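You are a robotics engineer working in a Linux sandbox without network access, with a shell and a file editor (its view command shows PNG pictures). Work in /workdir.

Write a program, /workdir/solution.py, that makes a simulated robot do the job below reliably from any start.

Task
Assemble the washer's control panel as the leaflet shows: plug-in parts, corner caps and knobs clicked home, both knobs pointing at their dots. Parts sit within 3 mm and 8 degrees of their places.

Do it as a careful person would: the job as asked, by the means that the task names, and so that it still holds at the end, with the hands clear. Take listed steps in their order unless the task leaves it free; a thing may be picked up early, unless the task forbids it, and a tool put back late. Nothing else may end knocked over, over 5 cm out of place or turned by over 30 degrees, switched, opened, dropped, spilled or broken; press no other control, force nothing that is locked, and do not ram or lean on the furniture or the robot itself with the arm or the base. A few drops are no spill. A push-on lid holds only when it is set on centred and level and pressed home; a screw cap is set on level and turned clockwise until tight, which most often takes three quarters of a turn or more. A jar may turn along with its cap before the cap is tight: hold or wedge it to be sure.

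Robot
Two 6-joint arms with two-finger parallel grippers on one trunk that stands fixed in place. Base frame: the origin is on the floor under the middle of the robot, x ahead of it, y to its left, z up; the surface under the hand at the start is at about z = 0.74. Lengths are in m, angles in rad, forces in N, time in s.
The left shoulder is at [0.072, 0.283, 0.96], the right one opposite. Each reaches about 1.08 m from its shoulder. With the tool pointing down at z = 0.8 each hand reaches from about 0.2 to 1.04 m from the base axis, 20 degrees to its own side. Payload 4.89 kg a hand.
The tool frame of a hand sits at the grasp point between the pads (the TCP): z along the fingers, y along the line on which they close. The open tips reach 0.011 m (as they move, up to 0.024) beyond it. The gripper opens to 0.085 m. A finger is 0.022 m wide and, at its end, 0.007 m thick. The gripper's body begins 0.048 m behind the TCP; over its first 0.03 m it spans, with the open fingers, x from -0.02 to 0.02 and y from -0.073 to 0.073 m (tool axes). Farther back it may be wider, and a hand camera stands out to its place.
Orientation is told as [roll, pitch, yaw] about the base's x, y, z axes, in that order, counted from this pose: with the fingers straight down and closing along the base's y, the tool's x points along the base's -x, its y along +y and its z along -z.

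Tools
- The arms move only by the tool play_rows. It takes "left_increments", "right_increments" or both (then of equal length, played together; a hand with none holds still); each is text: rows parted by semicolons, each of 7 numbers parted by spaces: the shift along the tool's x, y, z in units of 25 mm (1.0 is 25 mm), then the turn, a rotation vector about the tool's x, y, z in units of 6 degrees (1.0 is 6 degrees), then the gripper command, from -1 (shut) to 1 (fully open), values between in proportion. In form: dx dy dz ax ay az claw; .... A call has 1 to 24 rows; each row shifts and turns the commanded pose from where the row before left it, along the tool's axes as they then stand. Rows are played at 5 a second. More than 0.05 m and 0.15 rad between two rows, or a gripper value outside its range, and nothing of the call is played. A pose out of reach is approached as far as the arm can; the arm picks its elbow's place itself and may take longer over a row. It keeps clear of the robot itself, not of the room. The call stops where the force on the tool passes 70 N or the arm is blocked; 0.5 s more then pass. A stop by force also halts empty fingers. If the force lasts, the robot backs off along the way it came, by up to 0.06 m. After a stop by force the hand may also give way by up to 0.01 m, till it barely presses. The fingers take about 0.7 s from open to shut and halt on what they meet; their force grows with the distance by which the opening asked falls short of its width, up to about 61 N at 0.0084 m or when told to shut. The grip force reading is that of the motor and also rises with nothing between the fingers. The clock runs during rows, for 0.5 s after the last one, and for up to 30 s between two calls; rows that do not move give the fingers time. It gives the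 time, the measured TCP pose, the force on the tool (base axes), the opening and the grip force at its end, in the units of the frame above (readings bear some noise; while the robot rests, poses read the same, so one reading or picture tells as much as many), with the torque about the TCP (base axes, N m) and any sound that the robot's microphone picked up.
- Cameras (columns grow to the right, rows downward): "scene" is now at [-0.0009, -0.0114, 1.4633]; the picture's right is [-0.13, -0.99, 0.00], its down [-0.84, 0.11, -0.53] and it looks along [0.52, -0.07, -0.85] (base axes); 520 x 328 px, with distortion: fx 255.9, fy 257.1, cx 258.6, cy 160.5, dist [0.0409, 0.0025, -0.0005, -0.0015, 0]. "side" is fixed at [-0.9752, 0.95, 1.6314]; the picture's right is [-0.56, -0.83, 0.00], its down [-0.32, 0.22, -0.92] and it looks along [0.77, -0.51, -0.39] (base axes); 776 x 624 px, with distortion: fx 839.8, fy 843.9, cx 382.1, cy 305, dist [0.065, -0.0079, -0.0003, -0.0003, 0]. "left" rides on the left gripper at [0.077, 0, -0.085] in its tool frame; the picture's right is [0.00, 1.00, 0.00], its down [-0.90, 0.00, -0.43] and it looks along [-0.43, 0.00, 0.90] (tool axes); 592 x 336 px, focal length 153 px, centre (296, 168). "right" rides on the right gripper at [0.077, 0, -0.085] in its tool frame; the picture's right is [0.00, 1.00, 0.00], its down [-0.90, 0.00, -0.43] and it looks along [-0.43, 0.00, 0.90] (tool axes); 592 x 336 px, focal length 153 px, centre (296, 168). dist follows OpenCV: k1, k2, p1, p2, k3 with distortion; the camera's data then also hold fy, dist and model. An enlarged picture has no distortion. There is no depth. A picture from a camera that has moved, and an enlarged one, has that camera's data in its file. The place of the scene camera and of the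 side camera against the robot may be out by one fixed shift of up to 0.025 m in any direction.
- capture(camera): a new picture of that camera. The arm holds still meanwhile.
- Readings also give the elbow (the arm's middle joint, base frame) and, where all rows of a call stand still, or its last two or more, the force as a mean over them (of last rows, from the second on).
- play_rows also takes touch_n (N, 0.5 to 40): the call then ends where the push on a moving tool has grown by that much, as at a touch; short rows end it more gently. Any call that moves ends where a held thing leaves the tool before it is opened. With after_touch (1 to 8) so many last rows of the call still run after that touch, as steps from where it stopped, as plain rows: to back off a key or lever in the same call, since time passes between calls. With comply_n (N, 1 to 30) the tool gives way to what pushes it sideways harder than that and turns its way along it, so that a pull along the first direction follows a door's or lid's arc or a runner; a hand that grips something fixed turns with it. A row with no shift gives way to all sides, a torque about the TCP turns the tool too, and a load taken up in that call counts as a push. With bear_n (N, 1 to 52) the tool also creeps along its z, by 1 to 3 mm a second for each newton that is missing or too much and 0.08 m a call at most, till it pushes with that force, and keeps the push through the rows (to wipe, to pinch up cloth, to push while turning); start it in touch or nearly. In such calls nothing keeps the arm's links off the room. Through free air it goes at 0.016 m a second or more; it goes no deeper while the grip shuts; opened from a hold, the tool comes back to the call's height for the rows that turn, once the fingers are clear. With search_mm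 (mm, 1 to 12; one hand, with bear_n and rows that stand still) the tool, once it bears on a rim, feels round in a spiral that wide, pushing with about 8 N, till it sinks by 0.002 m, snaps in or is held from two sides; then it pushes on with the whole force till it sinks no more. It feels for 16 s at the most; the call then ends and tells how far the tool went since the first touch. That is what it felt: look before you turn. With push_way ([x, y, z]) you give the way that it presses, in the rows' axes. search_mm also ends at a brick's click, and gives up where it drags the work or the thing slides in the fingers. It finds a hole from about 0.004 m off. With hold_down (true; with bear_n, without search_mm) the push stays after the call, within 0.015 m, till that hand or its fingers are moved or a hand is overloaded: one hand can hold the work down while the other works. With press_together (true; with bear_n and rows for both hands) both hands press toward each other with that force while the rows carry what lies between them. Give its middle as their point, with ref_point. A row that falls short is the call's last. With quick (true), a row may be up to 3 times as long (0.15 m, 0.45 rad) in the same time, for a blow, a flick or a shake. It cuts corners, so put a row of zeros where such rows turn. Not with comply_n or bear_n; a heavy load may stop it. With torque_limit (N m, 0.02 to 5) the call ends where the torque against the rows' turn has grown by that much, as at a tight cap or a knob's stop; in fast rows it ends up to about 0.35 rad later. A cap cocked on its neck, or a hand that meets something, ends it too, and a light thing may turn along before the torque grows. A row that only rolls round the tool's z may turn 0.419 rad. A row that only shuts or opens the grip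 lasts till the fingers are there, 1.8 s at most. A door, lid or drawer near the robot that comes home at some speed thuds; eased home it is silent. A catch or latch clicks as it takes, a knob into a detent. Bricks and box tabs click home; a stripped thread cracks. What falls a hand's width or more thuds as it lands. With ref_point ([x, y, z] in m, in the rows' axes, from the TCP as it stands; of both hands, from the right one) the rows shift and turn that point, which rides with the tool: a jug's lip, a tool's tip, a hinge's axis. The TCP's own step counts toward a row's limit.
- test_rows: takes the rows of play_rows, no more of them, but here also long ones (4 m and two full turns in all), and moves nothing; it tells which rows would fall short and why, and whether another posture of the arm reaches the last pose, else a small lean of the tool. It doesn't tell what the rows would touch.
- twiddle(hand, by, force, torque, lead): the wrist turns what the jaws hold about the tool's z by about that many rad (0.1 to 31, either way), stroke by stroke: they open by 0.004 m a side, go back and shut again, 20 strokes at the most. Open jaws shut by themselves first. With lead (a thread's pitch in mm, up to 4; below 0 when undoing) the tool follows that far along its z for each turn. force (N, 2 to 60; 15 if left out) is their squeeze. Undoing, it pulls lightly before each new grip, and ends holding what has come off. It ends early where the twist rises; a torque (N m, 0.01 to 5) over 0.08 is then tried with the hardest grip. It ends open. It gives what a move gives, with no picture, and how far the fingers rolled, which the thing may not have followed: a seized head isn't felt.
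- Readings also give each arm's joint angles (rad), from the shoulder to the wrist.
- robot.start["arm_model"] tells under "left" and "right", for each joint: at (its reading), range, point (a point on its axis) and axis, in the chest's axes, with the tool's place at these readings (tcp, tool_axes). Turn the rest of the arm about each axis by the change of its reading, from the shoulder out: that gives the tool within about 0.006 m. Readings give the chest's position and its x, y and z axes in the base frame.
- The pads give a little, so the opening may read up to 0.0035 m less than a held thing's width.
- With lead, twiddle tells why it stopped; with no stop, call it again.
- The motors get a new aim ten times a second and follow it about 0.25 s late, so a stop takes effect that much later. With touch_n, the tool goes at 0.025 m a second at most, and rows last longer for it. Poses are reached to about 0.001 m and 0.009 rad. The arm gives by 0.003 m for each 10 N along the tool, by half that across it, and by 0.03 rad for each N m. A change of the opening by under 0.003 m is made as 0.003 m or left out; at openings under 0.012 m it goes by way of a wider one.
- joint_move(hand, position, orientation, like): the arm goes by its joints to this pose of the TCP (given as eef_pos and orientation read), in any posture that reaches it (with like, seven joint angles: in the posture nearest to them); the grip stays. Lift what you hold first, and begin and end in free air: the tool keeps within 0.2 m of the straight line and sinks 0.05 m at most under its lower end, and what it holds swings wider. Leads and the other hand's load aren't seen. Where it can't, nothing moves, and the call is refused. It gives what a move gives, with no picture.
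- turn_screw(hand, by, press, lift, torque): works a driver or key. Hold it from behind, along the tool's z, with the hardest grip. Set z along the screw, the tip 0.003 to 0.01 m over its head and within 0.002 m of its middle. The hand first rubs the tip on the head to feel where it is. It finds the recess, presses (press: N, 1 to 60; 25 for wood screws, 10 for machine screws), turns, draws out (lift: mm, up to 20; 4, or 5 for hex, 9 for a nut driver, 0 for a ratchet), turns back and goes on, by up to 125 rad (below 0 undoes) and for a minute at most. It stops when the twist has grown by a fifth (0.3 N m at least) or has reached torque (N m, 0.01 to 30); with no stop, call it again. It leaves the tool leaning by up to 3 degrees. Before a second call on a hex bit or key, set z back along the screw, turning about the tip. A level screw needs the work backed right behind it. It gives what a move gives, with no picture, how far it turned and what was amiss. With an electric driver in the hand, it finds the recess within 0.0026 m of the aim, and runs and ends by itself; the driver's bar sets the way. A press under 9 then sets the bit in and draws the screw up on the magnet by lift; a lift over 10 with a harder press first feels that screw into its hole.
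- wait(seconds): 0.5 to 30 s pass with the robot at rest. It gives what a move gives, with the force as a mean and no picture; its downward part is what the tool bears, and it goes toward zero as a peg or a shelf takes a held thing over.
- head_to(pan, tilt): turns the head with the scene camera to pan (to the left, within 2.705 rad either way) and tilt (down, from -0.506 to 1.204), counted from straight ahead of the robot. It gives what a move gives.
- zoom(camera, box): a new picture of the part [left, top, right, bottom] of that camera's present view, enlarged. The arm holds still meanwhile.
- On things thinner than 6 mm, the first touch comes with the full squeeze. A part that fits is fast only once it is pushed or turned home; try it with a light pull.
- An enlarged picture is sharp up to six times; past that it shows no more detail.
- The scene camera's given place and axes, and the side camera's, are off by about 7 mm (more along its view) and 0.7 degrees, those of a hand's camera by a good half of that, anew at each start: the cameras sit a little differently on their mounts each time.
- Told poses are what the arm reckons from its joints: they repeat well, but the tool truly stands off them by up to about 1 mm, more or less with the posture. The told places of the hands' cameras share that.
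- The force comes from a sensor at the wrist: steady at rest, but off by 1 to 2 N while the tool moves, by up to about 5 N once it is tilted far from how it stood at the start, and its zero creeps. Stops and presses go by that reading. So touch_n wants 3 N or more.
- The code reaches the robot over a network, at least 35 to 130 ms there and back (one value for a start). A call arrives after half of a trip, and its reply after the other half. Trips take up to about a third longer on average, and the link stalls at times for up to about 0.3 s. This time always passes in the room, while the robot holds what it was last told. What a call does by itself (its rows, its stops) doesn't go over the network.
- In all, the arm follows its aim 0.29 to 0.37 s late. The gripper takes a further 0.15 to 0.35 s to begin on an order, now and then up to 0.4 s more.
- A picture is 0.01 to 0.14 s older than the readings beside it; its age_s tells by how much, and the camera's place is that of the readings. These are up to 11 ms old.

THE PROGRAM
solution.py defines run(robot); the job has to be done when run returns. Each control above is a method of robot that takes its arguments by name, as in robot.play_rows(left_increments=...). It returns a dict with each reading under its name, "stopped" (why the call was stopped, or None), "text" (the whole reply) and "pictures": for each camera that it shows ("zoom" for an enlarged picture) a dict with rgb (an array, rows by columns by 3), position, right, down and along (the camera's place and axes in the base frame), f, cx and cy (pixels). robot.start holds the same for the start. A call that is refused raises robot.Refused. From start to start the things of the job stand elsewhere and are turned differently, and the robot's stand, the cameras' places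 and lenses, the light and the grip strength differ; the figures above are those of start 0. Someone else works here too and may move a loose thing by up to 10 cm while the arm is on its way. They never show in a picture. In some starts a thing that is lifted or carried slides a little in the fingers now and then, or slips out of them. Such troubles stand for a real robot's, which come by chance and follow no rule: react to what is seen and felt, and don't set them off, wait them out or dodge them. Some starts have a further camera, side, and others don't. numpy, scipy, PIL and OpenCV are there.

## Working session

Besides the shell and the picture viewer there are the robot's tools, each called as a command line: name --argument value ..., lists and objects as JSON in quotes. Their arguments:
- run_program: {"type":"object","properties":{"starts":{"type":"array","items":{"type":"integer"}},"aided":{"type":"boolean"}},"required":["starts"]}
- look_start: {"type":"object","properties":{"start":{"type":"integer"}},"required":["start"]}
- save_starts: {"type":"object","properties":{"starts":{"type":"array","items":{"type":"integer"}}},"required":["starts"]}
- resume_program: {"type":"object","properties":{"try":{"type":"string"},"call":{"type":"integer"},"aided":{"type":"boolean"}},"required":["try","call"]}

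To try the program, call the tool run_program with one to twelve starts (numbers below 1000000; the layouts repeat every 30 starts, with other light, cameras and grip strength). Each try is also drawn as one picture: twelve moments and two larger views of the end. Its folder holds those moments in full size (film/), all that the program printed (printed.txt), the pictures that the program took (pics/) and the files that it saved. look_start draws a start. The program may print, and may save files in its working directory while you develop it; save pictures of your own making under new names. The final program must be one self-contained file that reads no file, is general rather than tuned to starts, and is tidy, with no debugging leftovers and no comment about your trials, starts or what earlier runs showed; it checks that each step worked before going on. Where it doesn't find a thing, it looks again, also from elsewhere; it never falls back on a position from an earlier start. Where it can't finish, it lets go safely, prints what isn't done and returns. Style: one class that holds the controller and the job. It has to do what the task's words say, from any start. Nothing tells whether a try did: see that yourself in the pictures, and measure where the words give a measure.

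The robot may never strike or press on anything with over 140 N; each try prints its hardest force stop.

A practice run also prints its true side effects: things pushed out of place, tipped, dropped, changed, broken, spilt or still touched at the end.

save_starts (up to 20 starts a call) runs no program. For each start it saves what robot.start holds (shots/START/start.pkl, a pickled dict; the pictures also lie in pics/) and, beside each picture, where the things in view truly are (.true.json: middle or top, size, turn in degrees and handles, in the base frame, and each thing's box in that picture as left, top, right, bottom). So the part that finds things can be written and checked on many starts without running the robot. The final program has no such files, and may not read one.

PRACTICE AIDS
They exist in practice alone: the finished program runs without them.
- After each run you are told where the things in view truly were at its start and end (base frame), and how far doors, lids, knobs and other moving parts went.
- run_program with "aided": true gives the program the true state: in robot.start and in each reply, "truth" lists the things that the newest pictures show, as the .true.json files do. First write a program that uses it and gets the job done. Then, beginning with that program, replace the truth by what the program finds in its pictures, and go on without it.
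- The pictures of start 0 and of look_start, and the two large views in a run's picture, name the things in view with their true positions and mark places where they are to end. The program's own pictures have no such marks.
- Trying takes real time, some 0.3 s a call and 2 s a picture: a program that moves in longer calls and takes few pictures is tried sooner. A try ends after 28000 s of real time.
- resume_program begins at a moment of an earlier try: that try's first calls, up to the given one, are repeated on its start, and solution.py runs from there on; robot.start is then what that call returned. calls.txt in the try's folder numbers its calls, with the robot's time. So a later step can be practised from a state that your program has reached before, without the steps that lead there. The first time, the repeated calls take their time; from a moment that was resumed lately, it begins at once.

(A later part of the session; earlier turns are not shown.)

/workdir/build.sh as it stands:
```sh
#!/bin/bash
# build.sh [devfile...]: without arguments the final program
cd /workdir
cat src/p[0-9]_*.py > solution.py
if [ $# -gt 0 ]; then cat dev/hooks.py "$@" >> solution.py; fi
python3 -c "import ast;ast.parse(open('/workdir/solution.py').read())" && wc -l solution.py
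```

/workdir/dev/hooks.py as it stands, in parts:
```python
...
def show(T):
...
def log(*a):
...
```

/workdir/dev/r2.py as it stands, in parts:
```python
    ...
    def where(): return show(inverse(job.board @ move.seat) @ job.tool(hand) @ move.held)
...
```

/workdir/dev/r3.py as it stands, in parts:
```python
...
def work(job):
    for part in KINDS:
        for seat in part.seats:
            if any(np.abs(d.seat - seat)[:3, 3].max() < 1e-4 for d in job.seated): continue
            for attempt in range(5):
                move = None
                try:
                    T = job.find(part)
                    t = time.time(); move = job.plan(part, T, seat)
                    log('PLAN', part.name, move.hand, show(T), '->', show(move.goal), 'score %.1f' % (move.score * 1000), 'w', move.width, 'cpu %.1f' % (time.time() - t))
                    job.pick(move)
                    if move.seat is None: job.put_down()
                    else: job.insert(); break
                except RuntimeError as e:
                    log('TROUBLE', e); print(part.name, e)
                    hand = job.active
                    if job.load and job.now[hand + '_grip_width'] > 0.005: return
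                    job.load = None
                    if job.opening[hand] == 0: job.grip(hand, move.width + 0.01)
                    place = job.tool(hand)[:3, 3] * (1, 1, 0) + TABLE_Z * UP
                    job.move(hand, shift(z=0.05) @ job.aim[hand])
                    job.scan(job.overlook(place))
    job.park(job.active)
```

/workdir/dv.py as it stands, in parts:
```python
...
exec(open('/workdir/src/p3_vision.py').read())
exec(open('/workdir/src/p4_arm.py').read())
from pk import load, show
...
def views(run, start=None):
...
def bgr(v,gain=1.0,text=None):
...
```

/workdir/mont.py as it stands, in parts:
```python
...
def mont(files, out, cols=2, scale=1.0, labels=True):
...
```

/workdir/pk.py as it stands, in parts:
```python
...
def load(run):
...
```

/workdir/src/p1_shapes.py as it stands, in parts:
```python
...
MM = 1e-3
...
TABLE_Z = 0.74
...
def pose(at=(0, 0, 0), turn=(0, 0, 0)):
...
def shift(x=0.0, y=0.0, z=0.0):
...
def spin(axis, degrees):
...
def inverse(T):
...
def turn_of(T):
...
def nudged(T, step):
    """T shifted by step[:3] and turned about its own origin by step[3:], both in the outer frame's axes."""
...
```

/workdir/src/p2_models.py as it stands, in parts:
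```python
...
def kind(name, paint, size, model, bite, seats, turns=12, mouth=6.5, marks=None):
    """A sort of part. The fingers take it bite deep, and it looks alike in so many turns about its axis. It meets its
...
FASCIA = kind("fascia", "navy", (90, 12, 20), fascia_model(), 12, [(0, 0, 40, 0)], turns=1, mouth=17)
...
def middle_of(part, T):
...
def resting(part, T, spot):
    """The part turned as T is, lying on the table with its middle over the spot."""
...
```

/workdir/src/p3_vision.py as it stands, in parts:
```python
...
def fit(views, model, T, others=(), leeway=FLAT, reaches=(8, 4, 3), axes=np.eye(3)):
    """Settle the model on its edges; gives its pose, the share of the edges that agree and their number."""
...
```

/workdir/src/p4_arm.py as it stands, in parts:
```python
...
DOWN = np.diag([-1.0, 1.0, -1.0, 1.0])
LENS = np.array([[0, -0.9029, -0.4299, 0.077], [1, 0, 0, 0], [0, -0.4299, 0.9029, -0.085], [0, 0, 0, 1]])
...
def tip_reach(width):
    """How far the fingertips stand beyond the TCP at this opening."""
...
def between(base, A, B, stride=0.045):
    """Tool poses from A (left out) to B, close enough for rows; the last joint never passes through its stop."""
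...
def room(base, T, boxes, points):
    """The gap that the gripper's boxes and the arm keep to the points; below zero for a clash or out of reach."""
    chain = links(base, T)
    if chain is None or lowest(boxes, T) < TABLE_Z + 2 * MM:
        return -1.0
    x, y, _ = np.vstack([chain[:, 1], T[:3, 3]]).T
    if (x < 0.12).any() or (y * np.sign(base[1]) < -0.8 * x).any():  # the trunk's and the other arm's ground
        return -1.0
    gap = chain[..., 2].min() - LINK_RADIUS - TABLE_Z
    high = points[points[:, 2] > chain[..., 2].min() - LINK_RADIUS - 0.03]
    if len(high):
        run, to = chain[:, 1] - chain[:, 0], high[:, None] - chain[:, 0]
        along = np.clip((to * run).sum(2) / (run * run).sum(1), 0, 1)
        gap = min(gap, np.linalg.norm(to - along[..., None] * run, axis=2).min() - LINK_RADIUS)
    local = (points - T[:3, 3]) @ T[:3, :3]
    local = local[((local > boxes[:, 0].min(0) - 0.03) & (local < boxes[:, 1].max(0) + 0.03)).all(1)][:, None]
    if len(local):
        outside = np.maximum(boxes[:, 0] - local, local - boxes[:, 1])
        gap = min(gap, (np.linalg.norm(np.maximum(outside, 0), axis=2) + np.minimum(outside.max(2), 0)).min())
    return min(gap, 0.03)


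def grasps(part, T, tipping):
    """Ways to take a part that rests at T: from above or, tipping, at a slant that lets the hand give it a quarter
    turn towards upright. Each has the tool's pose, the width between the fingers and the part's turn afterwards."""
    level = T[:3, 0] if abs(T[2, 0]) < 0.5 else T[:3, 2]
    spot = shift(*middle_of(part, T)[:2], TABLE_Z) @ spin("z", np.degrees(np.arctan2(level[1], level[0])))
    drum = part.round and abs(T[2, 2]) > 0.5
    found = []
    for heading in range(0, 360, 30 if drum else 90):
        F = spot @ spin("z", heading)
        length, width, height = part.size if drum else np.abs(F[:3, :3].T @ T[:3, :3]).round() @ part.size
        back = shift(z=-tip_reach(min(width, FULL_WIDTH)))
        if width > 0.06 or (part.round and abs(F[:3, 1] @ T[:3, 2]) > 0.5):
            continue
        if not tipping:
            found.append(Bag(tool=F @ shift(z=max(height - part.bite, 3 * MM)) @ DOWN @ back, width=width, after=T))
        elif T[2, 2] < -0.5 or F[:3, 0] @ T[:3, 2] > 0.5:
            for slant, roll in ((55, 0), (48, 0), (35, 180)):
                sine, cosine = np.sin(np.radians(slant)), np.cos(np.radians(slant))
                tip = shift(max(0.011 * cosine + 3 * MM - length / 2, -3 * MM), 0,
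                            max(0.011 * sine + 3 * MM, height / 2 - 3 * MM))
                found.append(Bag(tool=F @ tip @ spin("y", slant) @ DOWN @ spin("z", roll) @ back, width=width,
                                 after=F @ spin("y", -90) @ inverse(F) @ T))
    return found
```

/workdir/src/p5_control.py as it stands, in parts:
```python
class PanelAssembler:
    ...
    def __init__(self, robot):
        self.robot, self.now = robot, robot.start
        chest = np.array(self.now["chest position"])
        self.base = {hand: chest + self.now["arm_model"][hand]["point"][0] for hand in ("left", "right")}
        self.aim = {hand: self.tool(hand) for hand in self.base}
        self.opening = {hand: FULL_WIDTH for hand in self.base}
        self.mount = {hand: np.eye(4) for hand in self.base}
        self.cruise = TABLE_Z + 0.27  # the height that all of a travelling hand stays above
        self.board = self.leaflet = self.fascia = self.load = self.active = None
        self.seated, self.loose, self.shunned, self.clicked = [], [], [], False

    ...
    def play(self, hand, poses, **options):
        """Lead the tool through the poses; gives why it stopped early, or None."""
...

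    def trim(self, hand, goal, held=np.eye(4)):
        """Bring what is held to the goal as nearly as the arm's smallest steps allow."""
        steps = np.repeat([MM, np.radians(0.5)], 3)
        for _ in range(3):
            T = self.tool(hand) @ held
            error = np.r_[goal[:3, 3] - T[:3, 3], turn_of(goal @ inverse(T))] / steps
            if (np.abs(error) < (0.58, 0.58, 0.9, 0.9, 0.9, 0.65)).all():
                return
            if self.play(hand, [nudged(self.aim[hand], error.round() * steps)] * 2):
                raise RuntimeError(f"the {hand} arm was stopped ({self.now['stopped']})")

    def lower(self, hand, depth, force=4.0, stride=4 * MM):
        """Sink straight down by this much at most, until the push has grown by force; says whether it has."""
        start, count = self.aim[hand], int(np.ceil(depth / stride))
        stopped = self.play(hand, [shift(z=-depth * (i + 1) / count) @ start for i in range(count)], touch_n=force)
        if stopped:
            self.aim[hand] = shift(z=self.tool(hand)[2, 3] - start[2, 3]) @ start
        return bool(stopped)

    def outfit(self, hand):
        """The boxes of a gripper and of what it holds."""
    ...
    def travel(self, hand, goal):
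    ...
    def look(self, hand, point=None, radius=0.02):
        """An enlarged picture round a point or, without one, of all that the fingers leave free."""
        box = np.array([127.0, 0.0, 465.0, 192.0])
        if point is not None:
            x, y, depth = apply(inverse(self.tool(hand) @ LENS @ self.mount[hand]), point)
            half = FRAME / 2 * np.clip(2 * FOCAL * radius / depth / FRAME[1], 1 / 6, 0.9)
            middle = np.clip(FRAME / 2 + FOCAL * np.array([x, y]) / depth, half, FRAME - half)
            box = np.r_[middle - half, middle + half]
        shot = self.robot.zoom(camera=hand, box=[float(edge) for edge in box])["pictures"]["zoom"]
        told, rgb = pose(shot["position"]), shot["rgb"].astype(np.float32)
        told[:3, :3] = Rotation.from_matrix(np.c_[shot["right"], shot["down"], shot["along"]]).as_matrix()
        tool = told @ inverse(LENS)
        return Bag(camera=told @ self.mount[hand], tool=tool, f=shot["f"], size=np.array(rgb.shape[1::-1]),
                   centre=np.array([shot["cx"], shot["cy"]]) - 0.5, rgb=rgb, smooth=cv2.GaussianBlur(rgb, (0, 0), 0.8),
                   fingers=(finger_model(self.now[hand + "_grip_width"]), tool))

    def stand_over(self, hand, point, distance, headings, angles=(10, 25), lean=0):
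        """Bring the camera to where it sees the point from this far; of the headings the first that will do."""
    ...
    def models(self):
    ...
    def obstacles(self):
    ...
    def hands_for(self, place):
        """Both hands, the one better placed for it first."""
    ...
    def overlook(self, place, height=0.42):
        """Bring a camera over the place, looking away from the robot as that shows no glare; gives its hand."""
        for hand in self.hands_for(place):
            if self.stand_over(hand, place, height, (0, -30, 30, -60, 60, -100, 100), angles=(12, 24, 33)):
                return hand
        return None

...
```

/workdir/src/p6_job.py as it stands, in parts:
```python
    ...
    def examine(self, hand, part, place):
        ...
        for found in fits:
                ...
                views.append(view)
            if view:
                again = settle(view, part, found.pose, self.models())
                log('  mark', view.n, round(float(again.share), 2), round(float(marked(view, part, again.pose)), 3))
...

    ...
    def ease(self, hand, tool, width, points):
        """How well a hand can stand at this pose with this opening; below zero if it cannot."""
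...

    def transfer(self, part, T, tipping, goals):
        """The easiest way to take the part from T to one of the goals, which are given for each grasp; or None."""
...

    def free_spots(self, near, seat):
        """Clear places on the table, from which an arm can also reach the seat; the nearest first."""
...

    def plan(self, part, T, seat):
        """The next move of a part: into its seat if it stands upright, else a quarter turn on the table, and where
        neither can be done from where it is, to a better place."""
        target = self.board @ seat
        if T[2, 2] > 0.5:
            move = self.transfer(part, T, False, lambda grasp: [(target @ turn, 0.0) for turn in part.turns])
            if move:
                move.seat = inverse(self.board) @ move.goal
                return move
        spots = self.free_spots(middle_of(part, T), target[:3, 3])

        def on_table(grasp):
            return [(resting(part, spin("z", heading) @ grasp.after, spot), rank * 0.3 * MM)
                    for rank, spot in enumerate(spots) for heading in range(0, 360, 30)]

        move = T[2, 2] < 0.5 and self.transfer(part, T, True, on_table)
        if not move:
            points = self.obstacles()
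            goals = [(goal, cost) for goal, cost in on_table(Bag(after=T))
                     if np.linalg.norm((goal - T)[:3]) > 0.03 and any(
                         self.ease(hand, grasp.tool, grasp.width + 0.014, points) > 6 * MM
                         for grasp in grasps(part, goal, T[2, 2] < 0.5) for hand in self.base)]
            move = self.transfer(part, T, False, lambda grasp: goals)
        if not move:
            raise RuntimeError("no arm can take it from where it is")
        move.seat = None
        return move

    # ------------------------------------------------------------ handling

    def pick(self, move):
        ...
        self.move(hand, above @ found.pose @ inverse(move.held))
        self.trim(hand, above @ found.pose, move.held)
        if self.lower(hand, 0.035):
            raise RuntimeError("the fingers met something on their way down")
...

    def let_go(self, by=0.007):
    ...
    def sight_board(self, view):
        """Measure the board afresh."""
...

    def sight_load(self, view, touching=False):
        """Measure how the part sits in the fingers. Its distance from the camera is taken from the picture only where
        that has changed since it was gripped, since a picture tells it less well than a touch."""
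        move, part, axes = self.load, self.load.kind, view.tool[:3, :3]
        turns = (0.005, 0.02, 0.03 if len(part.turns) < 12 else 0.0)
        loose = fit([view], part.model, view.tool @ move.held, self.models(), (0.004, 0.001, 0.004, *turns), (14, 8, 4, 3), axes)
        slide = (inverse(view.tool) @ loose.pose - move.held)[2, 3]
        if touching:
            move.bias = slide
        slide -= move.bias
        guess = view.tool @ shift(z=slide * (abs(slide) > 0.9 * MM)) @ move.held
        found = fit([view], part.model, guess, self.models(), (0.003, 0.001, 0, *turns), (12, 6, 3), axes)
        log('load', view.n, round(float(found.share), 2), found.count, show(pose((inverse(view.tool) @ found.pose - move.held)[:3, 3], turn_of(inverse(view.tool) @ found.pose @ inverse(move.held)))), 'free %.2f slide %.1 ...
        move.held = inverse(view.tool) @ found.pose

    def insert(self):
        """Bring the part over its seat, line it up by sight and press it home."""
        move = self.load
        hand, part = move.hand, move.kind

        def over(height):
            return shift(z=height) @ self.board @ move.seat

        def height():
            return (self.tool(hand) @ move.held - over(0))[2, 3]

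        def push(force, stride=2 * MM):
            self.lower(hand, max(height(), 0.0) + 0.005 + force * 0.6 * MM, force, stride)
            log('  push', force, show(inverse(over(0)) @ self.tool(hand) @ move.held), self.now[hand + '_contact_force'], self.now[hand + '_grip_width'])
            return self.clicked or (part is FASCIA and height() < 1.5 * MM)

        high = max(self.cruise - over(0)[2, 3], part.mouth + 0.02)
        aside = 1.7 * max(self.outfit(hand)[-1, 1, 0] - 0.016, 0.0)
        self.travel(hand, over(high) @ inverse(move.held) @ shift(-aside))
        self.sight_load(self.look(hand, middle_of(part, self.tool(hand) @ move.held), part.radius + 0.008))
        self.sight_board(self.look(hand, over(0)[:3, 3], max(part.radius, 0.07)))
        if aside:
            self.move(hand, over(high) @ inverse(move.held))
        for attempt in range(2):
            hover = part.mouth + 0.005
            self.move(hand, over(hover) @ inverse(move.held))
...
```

```bash
cd /workdir
python3 - <<'E'
def sub(path, old, new, count=1):
    s=open(path).read()
    assert old in s, (path, old)
    open(path,'w').write(s.replace(old,new,count))
sub('src/p4_arm.py','(y * np.sign(base[1]) < -0.8 * x).any()','(y * np.sign(base[1]) < 0.064 - 0.8 * x).any()')
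s=open('src/p4_arm.py').read()
a=s.index('def grasps(')
s=s[:a]+'''def grasps(part, T):
    """Ways to take a part that rests at T: plumb, leaning, or at a slant that lets the hand tip it a quarter turn
    towards upright. Each has the tool's pose, the width between the fingers and how the part is turned afterwards."""
    level = T[:3, 0] if abs(T[2, 0]) < 0.5 else T[:3, 2]
    spot = shift(*middle_of(part, T)[:2], TABLE_Z) @ spin("z", np.degrees(np.arctan2(level[1], level[0])))
    drum = part.round and abs(T[2, 2]) > 0.5
    found = []
    for heading in range(0, 360, 30 if drum else 90):
        F = spot @ spin("z", heading)
        length, width, height = part.size if drum else np.abs(F[:3, :3].T @ T[:3, :3]).round() @ part.size
        if width > 0.06 or (part.round and abs(F[:3, 1] @ T[:3, 2]) > 0.5):
            continue
        ways = [("plumb", 0, 0), ("leaning", 30, 0), ("leaning", 30, 180)]
        if T[2, 2] < -0.5 or F[:3, 0] @ T[:3, 2] > 0.5:
            ways += [("tipping", 55, 0), ("tipping", 48, 0), ("tipping", 35, 180)]
        for style, slant, roll in ways:
            floor, back = 0.011 * np.sin(np.radians(slant)) + 3 * MM, 0.011 * np.cos(np.radians(slant)) + 3 * MM
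            tip, after = shift(z=max(floor, height - part.bite)), T
            if style == "tipping":
                tip = shift(max(back - length / 2, -3 * MM), 0, max(floor, height / 2 - 3 * MM))
                after = F @ spin("y", -90) @ inverse(F) @ T
            tool = F @ tip @ spin("y", slant) @ DOWN @ spin("z", roll) @ shift(z=-tip_reach(width))
            found.append(Bag(style=style, tool=tool, width=width, after=after))
    return found
'''
open('src/p4_arm.py','w').write(s)

sub('src/p5_control.py','''        self.cruise = TABLE_Z + 0.27''','''        self.offsets = {hand: [] for hand in self.base}  # of the cameras' told places against the arms' readings
        self.cruise = TABLE_Z + 0.27''')
sub('src/p5_control.py','''        tool = told @ inverse(LENS)
''','''        self.offsets[hand].append((told @ inverse(LENS) - self.tool(hand))[:3, 3])
        told = shift(*-np.mean(self.offsets[hand], axis=0)) @ told
        tool = told @ inverse(LENS)
''')
s=open('src/p5_control.py').read()
a=s.index('    def trim(self'); b=s.index('    def lower(self')
s=s[:a]+'''    def trim(self, hand, T, goal):
        """Step what rides with the tool from T to the goal, by the arm's smallest steps; says whether it was there."""
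        steps = np.repeat([MM, np.radians(0.5)], 3)
        error = np.r_[goal[:3, 3] - T[:3, 3], turn_of(goal @ inverse(T))] / steps
        count = np.where(np.abs(error) < (0.58, 0.58, 1.5, 1.0, 1.0, 0.8), 0.0, error.round())
        if count.any():
            poses = between(self.base[hand], self.aim[hand], nudged(self.aim[hand], count * steps))
            if self.play(hand, poses + poses[-1:]):
                raise RuntimeError(f"the {hand} arm was stopped ({self.now['stopped']})")
        return not count.any()

'''+s[b:]
open('src/p5_control.py','w').write(s)
sub('src/p5_control.py','''        for hand in self.hands_for(place):
            if self.stand_over(hand, place, height, (0, -30, 30, -60, 60, -100, 100), angles=(12, 24, 33)):
                return hand
        return None''','''        for lean, headings in ((0, (0, -30, 30)), (25, (0, -30, 30)), (0, (-60, 60, -100, 100)), (25, (-60, 60))):
            for hand in self.hands_for(place):
                if self.stand_over(hand, place, height, headings, (12, 24, 33), lean):
                    return hand
        return None''')

s=open('src/p6_job.py').read()
a=s.index('    def transfer(self'); b=s.index('    def free_spots(self')
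s=s[:a]+'''    def transfer(self, part, T, style, goals):
        """The easiest way to take the part from T to one of the goals, which are given for each grasp; or None."""
        best, points = None, self.obstacles()
        for rank, hand in enumerate(self.hands_for(T[:3, 3])):
            for grasp in grasps(part, T):
                held = inverse(grasp.tool) @ T
                first = self.ease(hand, grasp.tool, grasp.width + 0.014, points) if grasp.style == style else -1.0
                for goal, cost in goals(grasp) if first > 0 else ():
                    cost += rank * 2 * MM + grasp.width / 50
                    if best and first + min(first, 7.6 * MM) - cost <= best.score:
                        continue
                    last = self.ease(hand, goal @ inverse(held), grasp.width + 0.007, points)
                    score = min(first, last) + (first + last) / 2 - cost
                    if last > 0 and (not best or score > best.score):
                        best = Bag(hand=hand, kind=part, start=T, held=held, width=grasp.width, goal=goal, score=score,
                                   seat=None)
        return best

'''+s[b:]
a=s.index('    def plan(self'); b=s.index('    # ------------------------------------------------------------ handling')
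s=s[:a]+'''    def plan(self, part, T, seat):
        """The next move of a part: into its seat if it stands upright, else a quarter turn on the table, and where
        neither can be done from where it is, to a better place."""
        target, upright = self.board @ seat, T[2, 2] > 0.5
        move = upright and self.transfer(part, T, "plumb", lambda grasp: [(target @ turn, 0.0) for turn in part.turns])
        if move:
            move.seat = inverse(self.board) @ move.goal
            return move
        spots, points = self.free_spots(middle_of(part, T), target[:3, 3]), self.obstacles()

        def on_table(grasp):
            return [(resting(part, spin("z", heading) @ grasp.after, spot), rank * 0.3 * MM)
                    for rank, spot in enumerate(spots) for heading in range(0, 360, 30)]

        def handy(goal):
            return np.linalg.norm((goal - T)[:3]) > 0.03 and any(
                grasp.style == ("plumb" if upright else "tipping")
                and self.ease(hand, grasp.tool, grasp.width + 0.014, points) > 6 * MM
                for grasp in grasps(part, goal) for hand in self.base)

        move = self.transfer(part, T, "tipping", on_table)
        goals = [] if move else [(goal, cost) for goal, cost in on_table(Bag(after=T)) if handy(goal)]
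        for style in ("plumb", "leaning"):
            move = move or self.transfer(part, T, style, lambda grasp: goals)
        if not move:
            raise RuntimeError("no arm can take it from where it is")
        return move

'''+s[b:]
a=s.index('    def sight_load(self')
s=s[:a]+'''    def sight_load(self, view, touching=False):
        """Measure how the part sits in the fingers. One picture cannot tell a shift across the hand from one along it:
        a touch settles its height, and in the air it is taken to slide downwards."""
        move, part = self.load, self.load.kind
        leeway = (0.003 * touching, 0.001, 0.004 * (not touching), 0.005, 0.02, 0.03 * (len(part.turns) < 12))
        found = fit([view], part.model, view.tool @ move.held, self.models(), leeway, (14, 8, 4, 3), view.tool[:3, :3])
        free = fit([view], part.model, found.pose, self.models(), (0.004, 0.001, 0.004, *leeway[3:]), (8, 4, 3), view.tool[:3, :3])  #dev
        log('load', view.n, round(float(found.share), 2), found.count, show(pose((inverse(view.tool) @ found.pose - move.held)[:3, 3], turn_of(inverse(view.tool) @ found.pose @ inverse(move.held)))), 'free %.2f' % free.share, np.round((inverse(view.tool) @ (free.pose - found.pose))[:3, 3] * 1000, 1))
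        move.held = inverse(view.tool) @ found.pose

    def over_seat(self, height=0.0):
        return shift(z=height) @ self.board @ self.load.seat

    def height(self):
        """How far the held part is above its seat."""
        return (self.tool(self.load.hand) @ self.load.held - self.over_seat())[2, 3]

    def sight_both(self, touching=False):
        """Measure the held part and the board in one picture; gives the part's pose."""
        move = self.load
        view = self.look(move.hand, self.over_seat(self.height() / 2)[:3, 3], move.kind.radius + 0.02)
        self.sight_load(view, touching)
        if move.kind is not FASCIA:
            self.sight_board(view)
        log('off', show(inverse(self.over_seat()) @ view.tool @ move.held))
        return view.tool @ move.held

    def push(self, force, stride=2 * MM):
        """Press the part down; says whether it has gone home."""
        hand = self.load.hand
        self.lower(hand, max(self.height(), 0.0) + 0.005 + force * 0.6 * MM, force, stride)
        log('  push', force, show(inverse(self.over_seat()) @ self.tool(hand) @ self.load.held), self.now[hand + '_contact_force'], self.now[hand + '_grip_width'])
        return self.clicked or (self.load.kind is FASCIA and self.height() < 1.5 * MM)

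    def press_home(self):
        """Line the part up by sight and press it; where it stands on a rim, look again or feel for the opening."""
        move = self.load
        hand, part, hover = move.hand, move.kind, move.kind.mouth + 0.005
        self.clicked = False
        for last in (False, False, True):
            self.move(hand, self.over_seat(hover) @ inverse(move.held))
            for _ in range(4):
                if self.trim(hand, self.sight_both(), self.over_seat(hover)):
                    break
            home, first = self.push(4), self.height()
            if home or self.push(12) or self.push(20):
                return True
            if self.height() < max(first - 0.5 * MM, part.mouth - 2.5 * MM):
                break
            if self.height() > part.mouth + 0.008:
                return False
            move.held = shift(z=self.height() - part.mouth) @ move.held
            miss = np.linalg.norm((self.sight_both(touching=True) - self.over_seat())[:2, 3])
            if last or miss < 1.2 * MM:
                self.play(hand, [self.aim[hand]] * 2, bear_n=12, search_mm=3)
                log('  search', [l for l in self.now['text'].split('\\n') if l.startswith('the ')], self.now[hand + '_contact_force'], show(inverse(self.over_seat()) @ self.tool(hand) @ move.held))
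                break
        return self.clicked or self.push(30) or self.push(40, 4 * MM)

    def insert(self):
        """Bring the part over its seat and press it home."""
        move = self.load
        hand, part = move.hand, move.kind
        high = max(self.cruise - self.over_seat()[2, 3], part.mouth + 0.02)
        aside = 1.7 * max(self.outfit(hand)[-1, 1, 0] - 0.016, 0.0)
        self.travel(hand, self.over_seat(high) @ inverse(move.held) @ shift(-aside))
        self.sight_load(self.look(hand, middle_of(part, self.tool(hand) @ move.held), part.radius + 0.008))
        self.sight_board(self.look(hand, self.over_seat()[:3, 3], max(part.radius, 0.07)))
        if aside:
            self.move(hand, self.over_seat(high) @ inverse(move.held))
        if not self.press_home():
            raise RuntimeError("it would not go home")
        self.let_go()
        self.move(hand, shift(z=0.04) @ self.aim[hand])
        self.seated.append(Bag(kind=part, seat=move.seat))
        view = self.look(hand, (self.board @ move.seat)[:3, 3], part.radius + 0.025)
        self.sight_board(view)
        found = fit([view], part.model, self.board @ move.seat, self.models()[:-1], (0.001, 0.001, 0.005, 0.02, 0.02, 0.05))
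        log('seen', view.n, found.share, show(inverse(self.board @ move.seat) @ found.pose))
'''
s=s.replace('''        self.trim(hand, above @ found.pose, move.held)
''','''        self.trim(hand, self.tool(hand) @ move.held, above @ found.pose)
''')
s=s.replace('''            if view:
                again''','''            if not view:
                return found.pose
            if view:
                again''')
open('src/p6_job.py','w').write(s)
E
sed -i 's/for attempt in range(5):/for attempt in range(4):/' dev/r3.py
./build.sh dev/r3.py
```

```text
1283 solution.py
```

run_program --starts '[16,21]'

```text
start 16: the program ran to its end; ended at 502 s after 323 calls; force stops 0; side effects: cp disp is still touched; picture: runs/015_start16/film.png
truly, at the start (base frame, m): control board middle [0.505, 0.07, 0.768], turned -91.0 degrees; power button middle [0.604, 0.011, 0.756], turned -97.0 degrees; programme button middle [0.417, -0.205, 0.756], turned 102.0 degrees; programme button middle [0.283, -0.111, 0.756], turned 51.0 degrees; programme button middle [0.604, -0.07, 0.756], turned 41.0 degrees; programme button middle [0.375, -0.204, 0.756], turned -102.0 degrees; start button middle [0.547, -0.312, 0.756], turned -55.0 degrees; panel fascia middle [0.362, 0.144, 0.75], turned -83.0 degrees; motor relay middle [0.6, 0.125, 0.748], turned -74.0 degrees; pump relay middle [0.591, 0.167, 0.748], turned 16.0 degrees; valve relay middle [0.572, 0.442, 0.748], turned 58.0 degrees; fuse carrier middle [0.247, 0.264, 0.745], turned 103.0 degrees; display module middle [0.731, 0.418, 0.752], turned -130.0 degrees; round buzzer middle [0.314, 0.449, 0.749], turned -73.0 degrees; corner cap middle [0.538, 0.308, 0.748], turned 116.0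 degrees; corner cap middle [0.415, 0.346, 0.748], turned -149.0 degrees
truly, at the end (base frame, m): control board middle [0.505, 0.07, 0.768], turned -91.0 degrees; power button middle [0.604, 0.011, 0.756], turned -97.0 degrees; programme button middle [0.417, -0.205, 0.756], turned 102.0 degrees; programme button middle [0.283, -0.111, 0.756], turned 51.0 degrees; programme button middle [0.604, -0.07, 0.756], turned 41.0 degrees; programme button middle [0.375, -0.204, 0.756], turned -102.0 degrees; start button middle [0.547, -0.312, 0.756], turned -55.0 degrees; panel fascia middle [0.362, 0.144, 0.75], turned -83.0 degrees; motor relay middle [0.53, 0.132, 0.763], turned -91.0 degrees; pump relay middle [0.528, 0.008, 0.763], turned 90.0 degrees; valve relay middle [0.501, 0.192, 0.763], turned 89.0 degrees; fuse carrier middle [0.5, -0.01, 0.763], turned 89.0 degrees; display module middle [0.534, 0.066, 0.771], turned -91.0 degrees; round buzzer middle [0.497, -0.052, 0.762], turned -170.0 degrees; corner cap middle [0.538, 0.308, 0.748], turned 116.0 degrees; corner cap middle [0.415, 0.346, 0.748], turned -149.0 degrees
display it would not go home

start 21: the program ran to its end; ended at 633 s after 394 calls; force stops 0; side effects: cp key0 is still touched; picture: runs/015_start21/film.png
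truly, at the start (base frame, m): control board middle [0.52, -0.05, 0.768], turned -90.0 degrees; power button middle [0.657, -0.051, 0.756], turned -86.0 degrees; programme button middle [0.41, -0.36, 0.756], turned -83.0 degrees; programme button middle [0.589, -0.39, 0.756], turned -147.0 degrees; programme button middle [0.576, -0.235, 0.756], turned -80.0 degrees; programme button middle [0.657, -0.133, 0.756], turned -70.0 degrees; start button middle [0.495, -0.45, 0.756], turned -83.0 degrees; panel fascia middle [0.342, -0.047, 0.75], turned -94.0 degrees; motor relay middle [0.619, 0.103, 0.748], turned -1.0 degrees; pump relay middle [0.544, 0.222, 0.748], turned -168.0 degrees; valve relay middle [0.477, 0.363, 0.748], turned -179.0 degrees; fuse carrier middle [0.462, 0.213, 0.745], turned -64.0 degrees; display module middle [0.645, 0.259, 0.752], turned -66.0 degrees; round buzzer middle [0.627, 0.17, 0.749], turned 114.0 degrees; corner cap middle [0.63, 0.062, 0.748], turned -118.0 degrees; corner cap middle [0.334, 0.288, 0.748], turned -81.0 degrees
truly, at the end (base frame, m): control board middle [0.521, -0.051, 0.768], turned -90.0 degrees; power button middle [0.491, 0.039, 0.775], turned -86.0 degrees; programme button middle [0.41, -0.36, 0.756], turned -83.0 degrees; programme button middle [0.589, -0.39, 0.756], turned -147.0 degrees; programme button middle [0.576, -0.235, 0.756], turned -80.0 degrees; programme button middle [0.657, -0.133, 0.756], turned -70.0 degrees; start button middle [0.495, -0.45, 0.756], turned -83.0 degrees; panel fascia middle [0.342, -0.047, 0.75], turned -94.0 degrees; motor relay middle [0.545, 0.011, 0.763], turned -89.0 degrees; pump relay middle [0.545, -0.113, 0.763], turned -90.0 degrees; valve relay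 middle [0.514, 0.071, 0.763], turned -89.0 degrees; fuse carrier middle [0.517, -0.131, 0.764], turned -89.0 degrees; display module middle [0.644, 0.259, 0.755], turned -66.0 degrees; round buzzer middle [0.515, -0.173, 0.762], turned 115.0 degrees; corner cap middle [0.63, 0.062, 0.748], turned -118.0 degrees; corner cap middle [0.334, 0.288, 0.748], turned -81.0 degrees
display no arm can take it from where it is
display no arm can take it from where it is
display no arm can take it from where it is
red button it would not go home
```

```bash
cd /workdir && cat > lg.sh <<'E'
#!/bin/bash
# lg.sh run start [from-pattern]: compact log
f=runs/$1_start$2/log.txt
sed -n "/${3:-.}/,\$p" $f | grep -v -e 'None.*TOUCH' -e ' put ' -e gripped | sed -e 's/  */ /g' -e 's/\[ /[/g' -e 's/ \]/]/g' -e 's/stopped in row [0-9]* ([a-z]* hand)://' | cut -c1-${W:-170}
E
chmod +x lg.sh; ./lg.sh 015 16 | grep -e ' off ' -e push -e PLAN -e snap -e search -e TROUBLE -e seen | head -70;  ./lg.sh 015 16 'PLAN display'
```

```text
 100.5 c50 PLAN yellow relay left [578. 451.4 748.5] [87.5 -25. -25.] -> [572.2 442. 740.] [0. 0. -31.9] score 14.5 w 0.02 cpu 0.0
 123.4 c64 PLAN yellow relay left [574.1 442.7 740.] [0. 0. 147.5] -> [501.9 191.5 752.3] [0. 0. 178.9] score 10.1 w 0.017 cpu 0.0
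 136.7 c75 off [0.3 0.4 11.7] [-0.1 0.5 -0.]
 138.5 c76 push 4 [0.3 0.1 6.] [-0.2 0.3 -0.1] [0.1, -0.1, -2.1] 0.0168
 140.1 c77 push 12 [0.4 0.1 5.2] [-0.3 0.3 -0.] [0.2, -0.3, -0.4] 0.0168
 141.9 c78 push 20 [0.1 0.2 3.9] [-0.5 0.3 -0.] [0.8, -0.3, -1.1] 0.0168
 144.4 c79 ~ snap  TOUCH
 144.4 c79 push 30 [0. 0.2 -0.1] [-0.3 0.3 -0.] [-1.1, -0.6, 1.4] 0.0168
 147.1 c82 seen 29 0.93070185 [-0.5 0.1 -0.1] [0.2 1.2 0.2]
 154.4 c87 PLAN orange relay left [588.2 177.6 748.5] [89.4 12.5 12.5] -> [613.9 77.7 748.5] [89.5 -11. -11.] score 6.6 w 0.02 cpu 0.7
 177.4 c101 PLAN orange relay left [614.6 77.2 748.5] [89.5 -11.3 -11.3] -> [371.9 -93.5 740.] [-0. 0. 15.6] score 13.5 w 0.02 cpu 0.1
 203.4 c114 PLAN orange relay right [372.3 -92.5 740.] [0. 0. 16.1] -> [527.4 7. 752.3] [0. 0. 88.9] score 9.7 w 0.017 cpu 0.1
 221.0 c128 off [1. 0.2 11.8] [0.2 0.1 0.3]
 222.3 c130 off [-0. 0.2 11.7] [0.4 0.4 0.3]
 224.0 c131 push 4 [-0.4 -0.2 6.5] [0.4 0.4 0.3] [0.2, -0.4, 0.2] 0.0168
 225.7 c132 push 12 [-0.3 -0.4 5.8] [0.4 0.4 0.3] [-0.3, -0.5, 0.8] 0.0168
 227.5 c133 push 20 [-0.4 -0.3 4.9] [0.4 0.4 0.3] [-0.4, -0.1, 1.4] 0.0168
 229.9 c134 push 30 [-0.6 -0.2 3.2] [0.5 0.5 0.3] [0.5, -0.1, -0.7] 0.0168
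 231.7 c135 ~ snap  TOUCH
 231.7 c135 push 40 [-0.3 -0.2 0.1] [0.4 0.4 0.3] [0.4, 0.4, -3.9] 0.0168
 235.9 c139 seen 46 0.9512832 [1.1 0.1 -1.1] [0.5 -1.4 0.6]
 251.7 c148 PLAN blue relay left [610.4 127.6 748.5] [76.2 -57.2 -57.2] -> [607.8 116.9 748.5] [42.7 -100. -100.] score 14.6 w 0.02 cpu 0.5
 274.4 c163 PLAN blue relay left [608.4 117.7 748.5] [41.9 -100.7 -100.7] -> [480.6 265.5 740.] [0. -0. 15.2] score 13.8 w 0.02 cpu 0.1
 301.2 c178 PLAN blue relay left [482.5 266.5 740.] [0. 0. 14.7] -> [529.2 131.4 752.3] [-0. -0. -90.3] score 9.8 w 0.017 cpu 0.1
 315.3 c189 off [-0.1 -0.6 11.5] [-0.1 0.2 0.4]
 316.5 c191 off [-0.2 0.3 11.5] [-0.4 0.1 -0.3]
 318.3 c192 push 4 [-0.8 0.5 5.6] [-0.5 0.1 -0.3] [-0.2, -0.4, -0.5] 0.0168
 319.9 c193 push 12 [-0.3 0.3 4.5] [-0.5 0.1 -0.3] [0.4, -0.5, -1.2] 0.0168
 321.7 c194 push 20 [-0.8 0.6 3.1] [-0.5 0.1 -0.3] [-0.3, -0.5, 0.1] 0.0168
 324.3 c195 ~ snap  TOUCH
 324.3 c195 push 30 [-0.5 0.6 -0.3] [-0.5 0. -0.3] [0.3, -0.5, -0.3] 0.0168
 326.9 c198 seen 63 0.9700005 [0.5 0.1 -0.4] [0. -1.1 0.1]
 335.3 c205 PLAN buzzer left [313.9 449. 740.] [0. 0. 0.] -> [453.9 289. 740.] [-0. -0. -90.] score 12.1 w 0.018000000000000002 cpu 0.4
 359.2 c219 PLAN buzzer left [455. 290.2 740.] [0. 0. 0.] -> [496.5 -52.3 752.3] [0. 0. -1.2] score 9.1 w 0.018000000000000002 cpu 0.6
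 373.2 c231 off [0.6 -0.7 11.8] [-0.8 -0.7 0.2]
 374.4 c233 off [0.3 0.6 11.7] [0.2 0.2 0.2]
 375.7 c235 off [0.3 -0.6 11.7] [-0.4 0.1 0.2]
 376.9 c237 off [0.3 0.6 11.9] [-0.1 -0. 0.2]
 378.9 c238 push 4 [-0.5 0.4 4.3] [-0.2 0.1 0.1] [-0.1, -0.3, -0.7] 0.0177
 380.9 c239 push 12 [-0.4 0.1 1.4] [-0.4 0.1 0.1] [-0.7, -0.8, 0.9] 0.0177
 382.9 c240 ~ snap  TOUCH
 382.9 c240 push 20 [-0.5 -0.2 0.1] [-0.6 0.2 -0.1] [0.1, -0.5, -0.4] 0.0177
 385.6 c243 seen 78 0.86277616 [-0. -0.1 -0.1] [-0.4 0.3 0.]
 388.8 c246 PLAN fuse left [237.1 261.5 745.5] [62.9 78.4 78.4] -> [447.9 283.9 740.] [-0. 0. 102.5] score 12.4 w 0.022 cpu 0.1
 412.5 c260 PLAN fuse left [448.8 283.6 740.] [0. 0. 102.3] -> [500.3 -10. 752.3] [0. 0. 88.8] score 10.2 w 0.022 cpu 0.1
 425.7 c271 off [-0.5 -1.6 11.9] [-0.3 0.5 -0.1]
 427.0 c273 off [-0.5 0.5 12.2] [-0.1 0.4 -0.4]
 428.8 c274 push 4 [-0.5 0.5 5.7] [-0.1 0.5 -0.4] [-0.3, -0.3, -0.7] 0.022
 430.4 c275 push 12 [-0.4 0.5 4.1] [-0.1 0.5 -0.4] [0.0, -0.5, -1.7] 0.022
 432.5 c276 push 20 [-0.5 0.5 1.7] [-0.1 0.5 -0.4] [0.3, -0.8, -3.8] 0.022
 435.1 c277 ~ snap  TOUCH
 435.1 c277 push 30 [-0.2 0.6 -0.] [0. 0.6 -0.4] [0.3, 0.4, -0.9] 0.022
 437.7 c280 seen 90 0.9465022 [-0.2 0.7 1.5] [-0.7 0.5 -0.]
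 446.8 c286 PLAN display left [743.2 407.9 752.] [44.9 -98. -98.] -> [731.4 418. 740.] [0. 0. -10.7] score 13.7 w 0.054 cpu 0.0
 470.5 c299 PLAN display left [731.7 418. 740.] [0. 0. 168.4] -> [533.5 69.1 752.3] [0. 0. 88.8] score 14.3 w 0.024 cpu 0.0
 486.1 c311 off [-0.1 1.5 -3.1] [-1.1 -9.2 0.6]
 487.5 c313 off [-5.9 1.2 26.9] [0.8 9.2 -0.7]
 489.0 c315 off [6.4 -0.3 11.8] [0.3 0.1 -0.2]
 490.3 c317 off [0.1 -0.2 -2.4] [-0.5 -9.2 0.6]
 494.7 c319 push 4 [-7.4 0.5 -7.9] [-0.1 -0.1 0.] [0.1, 0.3, -1.6] 0.0241
 496.4 c320 push 12 [-7.4 0.2 -9.6] [-0.2 -0.1 0.] [-0.3, 0.5, -0.2] 0.0241
 498.3 c321 push 20 [-7.4 0.1 -9.7] [-0.1 -0.4 0.3] [0.4, 1.3, 0.0] 0.0241
 500.5 c322 push 30 [-7.5 0.3 -9.8] [-0. -0.6 0.3] [0.3, 0.6, 0.2] 0.0241
 502.3 c323 push 40 [-7.9 0. -10.] [-0.1 -0. 0.3] [-1.1, 0.9, 0.2] 0.0241
 502.3 c323 TROUBLE it would not go home
 446.8 c286 PLAN display left [743.2 407.9 752.] [44.9 -98. -98.] -> [731.4 418. 740.] [0. 0. -10.7] score 13.7 w 0.054 cpu 0.0
 449.3 c288 pick 94 1.0 257 [-0. 0. -0.2] [-0. -0.3 -0.]
 470.5 c299 examine display 96 [(0.64, [0.0, 0.0, 1.0]), (0.51, [0.0, 0.0, -1.0]), (0.39, [0.2, 1.0, 0.0]), (0.39, [-0.2, -1.0, 0.0])]
 470.5 c299 mark 96 0.64 0.513
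 470.5 c299 PLAN display left [731.7 418. 740.] [0. 0. 168.4] -> [533.5 69.1 752.3] [0. 0. 88.8] score 14.3 w 0.024 cpu 0.0
 474.1 c301 pick 97 0.83 194 [-0. 0.2 0.] [0. 0. -0.]
 479.6 c305 load 98 0.58 198 [0.4 -0. 0.] [0.2 0.1 0.6] free 0.57 [-0.1 -0. 0.1]
 483.4 c307 load 99 0.55 196 [-0. 0. 0.2] [-0.1 0.2 -0.] free 0.56 [-0.2 0. 0.2]
 483.4 c308 board 100 0.61 1123 [-0.2 0.1 0.] [0. 0. 0.]
 486.1 c311 load 101 0.49 141 [0. 0. 14.] [-1.4 9.2 -0.9] free 0.58 [3.5 1.1 -11.]
 486.1 c311 board 101 0.64 659 [-0.1 -0.2 0.] [0. 0. 0.1]
 486.1 c311 off [-0.1 1.5 -3.1] [-1.1 -9.2 0.6]
 487.5 c313 load 102 0.68 127 [0. 0.2 -14.3] [1. -9.5 1.] free 0.67 [-0.2 -0.1 0.4]
 487.5 c313 board 102 0.65 886 [0. 0.3 0.] [0. 0. -0.]
 487.5 c313 off [-5.9 1.2 26.9] [0.8 9.2 -0.7]
 489.0 c315 load 103 0.63 128 [0. -0.1 0.1] [0.2 0. -0.] free 0.64 [-0.3 -0.1 0.3]
 489.0 c315 board 103 0.7 456 [0. -0.3 0.] [0. 0. -0.]
 489.0 c315 off [6.4 -0.3 11.8] [0.3 0.1 -0.2]
 490.3 c317 load 104 0.47 90 [0. -0.3 13.8] [-0.9 9.4 -0.9] free 0.56 [3.3 1.1 -10.1]
 490.3 c317 board 104 0.64 641 [0.3 -0. 0.] [0. 0. 0.]
 490.3 c317 off [0.1 -0.2 -2.4] [-0.5 -9.2 0.6]
 494.7 c319 push 4 [-7.4 0.5 -7.9] [-0.1 -0.1 0.] [0.1, 0.3, -1.6] 0.0241
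 496.4 c320 push 12 [-7.4 0.2 -9.6] [-0.2 -0.1 0.] [-0.3, 0.5, -0.2] 0.0241
 498.3 c321 push 20 [-7.4 0.1 -9.7] [-0.1 -0.4 0.3] [0.4, 1.3, 0.0] 0.0241
 500.5 c322 push 30 [-7.5 0.3 -9.8] [-0. -0.6 0.3] [0.3, 0.6, 0.2] 0.0241
 502.3 c323 push 40 [-7.9 0. -10.] [-0.1 -0. 0.3] [-1.1, 0.9, 0.2] 0.0241
 502.3 c323 TROUBLE it would not go home
```

```bash
cd /workdir && ./lg.sh 015 21 'examine buzzer' | grep -v ' board '
```

```text
 325.4 c193 examine buzzer 63 [(0.68, [0.0, 0.0, 1.0]), (0.38, [0.0, -0.0, -1.0]), (0.3, [-0.3, -0.9, 0.0]), (0.21, [0.5, 0.9, 0.0])]
 325.4 c193 mark 63 0.68 0.509
 325.4 c193 PLAN buzzer left [626.5 169.9 740.] [0. 0. 0.] -> [513.8 -172.2 752.3] [0. 0. -0.2] score 9.0 w 0.018000000000000002 cpu 0.6
 328.5 c195 pick 64 0.77 217 [0.1 -0. 0.] [0. 0. 0.]
 333.8 c199 load 65 0.62 220 [-0.7 0.3 0.] [-0.5 0.4 0.] free 0.61 [-0.8 0. 0.7]
 337.2 c201 load 66 0.6 213 [0. -0. 0.2] [0.2 0.3 0.] free 0.65 [-2.1 -0.2 1.7]
 338.7 c204 load 68 0.48 189 [-0. -0.1 -0.2] [0.2 -0.5 -0.] free 0.49 [-1.9 -0.1 1.6]
 338.7 c204 off [1.4 -0.4 11.1] [-0.1 -0.4 0.3]
 339.9 c206 load 69 0.5 194 [0. 0.2 -0.1] [-0.6 -0.1 -0.] free 0.55 [-1.8 -0.1 1.5]
 339.9 c206 off [0.4 -0.1 11.3] [0.6 -0.5 0.4]
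 341.1 c208 load 70 0.5 193 [-0. -0. -0.1] [0.1 -0.1 -0.] free 0.53 [-1.8 -0.1 1.4]
 341.1 c208 off [0.1 -0.3 11.6] [0.1 -0. 0.4]
 343.0 c209 push 4 [0. -0.6 4.1] [0.1 -0.1 0.3] [-0.2, 0.9, 0.2] 0.018
 345.0 c210 push 12 [-0.1 -0.4 1.4] [0.1 0. 0.3] [0.0, 0.9, 1.6] 0.018
 346.9 c211 push 20 [-0.1 -0.3 1.4] [0.2 0. 0.3] [-0.3, 1.0, 2.3] 0.018
 349.4 c212 ~ snap  TOUCH
 349.4 c212 push 30 [-0.2 -0. -0.] [0.3 0. 0.3] [0.5, 0.6, 1.1] 0.018
 351.9 c215 seen 71 0.8748611 [0.1 -0. -0.2] [-0.1 0.1 -1.4]
 355.1 c218 examine fuse 73 [(0.88, [-0.9, -0.4, 0.0]), (0.71, [0.4, -0.9, 0.0]), (0.65, [-0.4, 0.9, 0.0]), (0.52, [0.9, 0.4, 0.0])]
 358.4 c220 mark 74 0.97 0.61
 358.4 c220 PLAN fuse left [472.1 217.8 745.5] [79.5 -50.2 -50.2] -> [482.2 193.1 740.] [0. 0. -64.5] score 14.5 w 0.022 cpu 0.0
 360.9 c222 pick 75 0.93 257 [0. 0. -0.4] [0. -0.1 -0.]
 384.1 c237 examine fuse 78 [(0.27, [-0.8, -0.6, 0.0]), (0.22, [-0.3, -0.9, 0.0]), (0.2, [-0.2, 1.0, 0.0]), (0.2, [0.0, -0.0, -1.0])]
 387.9 c240 examine fuse 80 [(0.99, [0.0, 0.0, 1.0]), (0.91, [0.4, -0.9, 0.0]), (0.74, [0.0, 0.0, -1.0]), (0.72, [-0.4, 0.9, 0.0])]
 387.9 c240 mark 80 0.99 0.569
 387.9 c240 PLAN fuse left [482.9 192.7 740.] [0. 0. 115.1] -> [516.4 -130.5 752.3] [0. 0. 89.8] score 10.1 w 0.022 cpu 0.1
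 391.2 c242 pick 81 1.0 239 [-0.3 0.3 0.] [0. 0. 0.1]
 397.7 c247 load 82 0.74 317 [-0.1 -0. 0.] [0.2 0.2 0.3] free 0.87 [0.9 -0.2 -1.4]
 400.9 c249 load 83 0.71 324 [0. -0.1 -0.] [0.2 -0. 0.1] free 0.79 [0.8 -0.2 -1.3]
 402.4 c252 load 85 0.81 262 [0. 0. 0.1] [-0.1 0.3 -0.1] free 0.85 [0.8 0. -1.3]
 402.4 c252 off [-0.3 -0.3 11.4] [0.4 -0. 0.4]
 404.3 c253 push 4 [-0.2 0.1 5.7] [0.4 -0.1 0.3] [0.3, 0.0, 0.2] 0.0221
 405.9 c254 push 12 [-0. 0.2 3.9] [0.4 -0.1 0.3] [0.4, 0.0, -0.3] 0.0221
 408.0 c255 ~ snap  TOUCH
 408.0 c255 push 20 [-0.1 0.6 0.9] [0.4 -0.1 0.3] [-0.3, -0.2, -2.3] 0.0221
 411.4 c259 seen 86 0.97825414 [0.6 0.9 2.8] [-0.4 -2. 1.3]
 414.9 c262 examine display 88 [(0.46, [-0.9, -0.4, 0.0]), (0.46, [0.9, 0.4, 0.0]), (0.37, [0.0, 0.0, 1.0]), (0.28, [0.4, -0.9, 0.0])]
 418.1 c264 mark 89 0.99 0.514
 418.1 c264 PLAN display left [658.6 265.1 752.] [78.8 -51.7 -51.7] -> [644.4 258.9 740.] [0. 0. -66.5] score 13.9 w 0.054 cpu 0.1
 420.6 c266 pick 90 1.0 256 [-0.2 0. -0.3] [0. -0.1 -0.]
 454.9 c284 examine display 94 [(0.51, [0.0, 0.0, 1.0]), (0.31, [-0.9, -0.4, 0.0]), (0.3, [0.9, 0.4, 0.0]), (0.21, [0.4, -0.9, 0.0])]
 454.9 c284 mark 94 0.51 -0.227
 564.9 c350 examine display 121 [(0.5, [0.0, 1.0, 0.0]), (0.49, [-0.0, -1.0, 0.0]), (0.43, [0.0, 0.0, 1.0]), (0.43, [0.0, 0.0, 1.0])]
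 564.9 c350 TROUBLE no arm can take it from where it is
 577.2 c358 examine display 125 [(0.62, [0.0, 0.0, 1.0]), (0.31, [0.9, 0.4, 0.0]), (0.31, [0.0, 0.0, -1.0]), (0.3, [-0.9, -0.4, 0.0])]
 577.2 c358 mark 125 0.62 -0.007
 582.3 c361 examine display 127 [(0.5, [0.0, 1.0, 0.0]), (0.49, [-0.0, -1.0, 0.0]), (0.43, [0.0, 0.0, 1.0]), (0.42, [1.0, -0.0, 0.0])]
 582.3 c361 TROUBLE no arm can take it from where it is
 591.8 c367 examine display 130 [(0.51, [0.0, 0.0, 1.0]), (0.31, [-0.9, -0.4, 0.0]), (0.31, [0.9, 0.4, 0.0]), (0.23, [-0.9, -0.4, 0.0])]
 591.8 c367 mark 130 0.51 -0.152
 599.8 c372 examine display 133 [(0.5, [0.0, 1.0, 0.0]), (0.49, [-0.0, -1.0, 0.0]), (0.43, [0.0, 0.0, 1.0]), (0.41, [1.0, -0.0, 0.0])]
 599.8 c372 TROUBLE no arm can take it from where it is
 610.1 c378 examine red button 136 [(0.85, [0.0, 0.0, 1.0]), (0.34, [0.0, -0.0, -1.0]), (0.2, [1.0, 0.1, 0.0]), (0.18, [0.9, -0.3, 0.0])]
 610.1 c378 PLAN red button left [656.7 -50.4 740.] [0. 0. 0.] -> [491.1 39.1 758.] [0. 0. -0.1] score 14.9 w 0.016 cpu 0.1
 613.2 c380 pick 137 0.87 247 [-0.1 -0. 0.] [0. 0. 0.]
 618.5 c384 load 138 0.56 273 [0.1 0. 0.] [0.1 -0.1 -0.] free 0.54 [-0.7 -0. 1.5]
 621.0 c386 load 139 0.56 274 [-0. -0. 0.2] [0. 0.2 0.] free 0.57 [-0.2 -0. 0.4]
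 622.4 c389 load 141 0.64 208 [0. -0. -0.2] [0.1 -0.2 -0.] free 0.64 [0.2 0. -0.2]
 622.4 c389 off [0.5 -0. 19.2] [-0.2 -0. -0.1]
 625.7 c390 push 4 [0.5 -0.1 0.3] [-0.2 0. -0.1] [0.2, 0.1, 0.9] 0.0161
 627.1 c391 push 12 [0.5 -0.2 0.3] [-0.2 0. -0.1] [0.2, 0.1, 0.9] 0.0161
 628.8 c392 push 20 [0.5 -0.2 0.3] [-0.2 0. -0.1] [-0.1, -0.1, 2.2] 0.0161
 631.0 c393 push 30 [0.5 -0.3 0.3] [-0.2 0. -0.1] [0.2, 0.1, 1.1] 0.0161
 633.0 c394 push 40 [1. -0.4 -3.5] [-0.3 -0.1 -0.3] [0.0, -0.2, 1.6] 0.0161
 633.0 c394 TROUBLE it would not go home
```

```bash
cd /workdir && cat > /tmp/a.py <<'E'
exec(open('/workdir/dv.py').read())
V=views('015',16); W=views('015',21)
ims=[bgr(V[n],1.5) for n in (92,93,96,97,98,101)]+[bgr(W[n],1.5) for n in (88,89,94,121,125,130)]
mont(ims,'/workdir/v/a.png',3,0.9)
E
python3 /tmp/a.py
```

```text
(no output)
```

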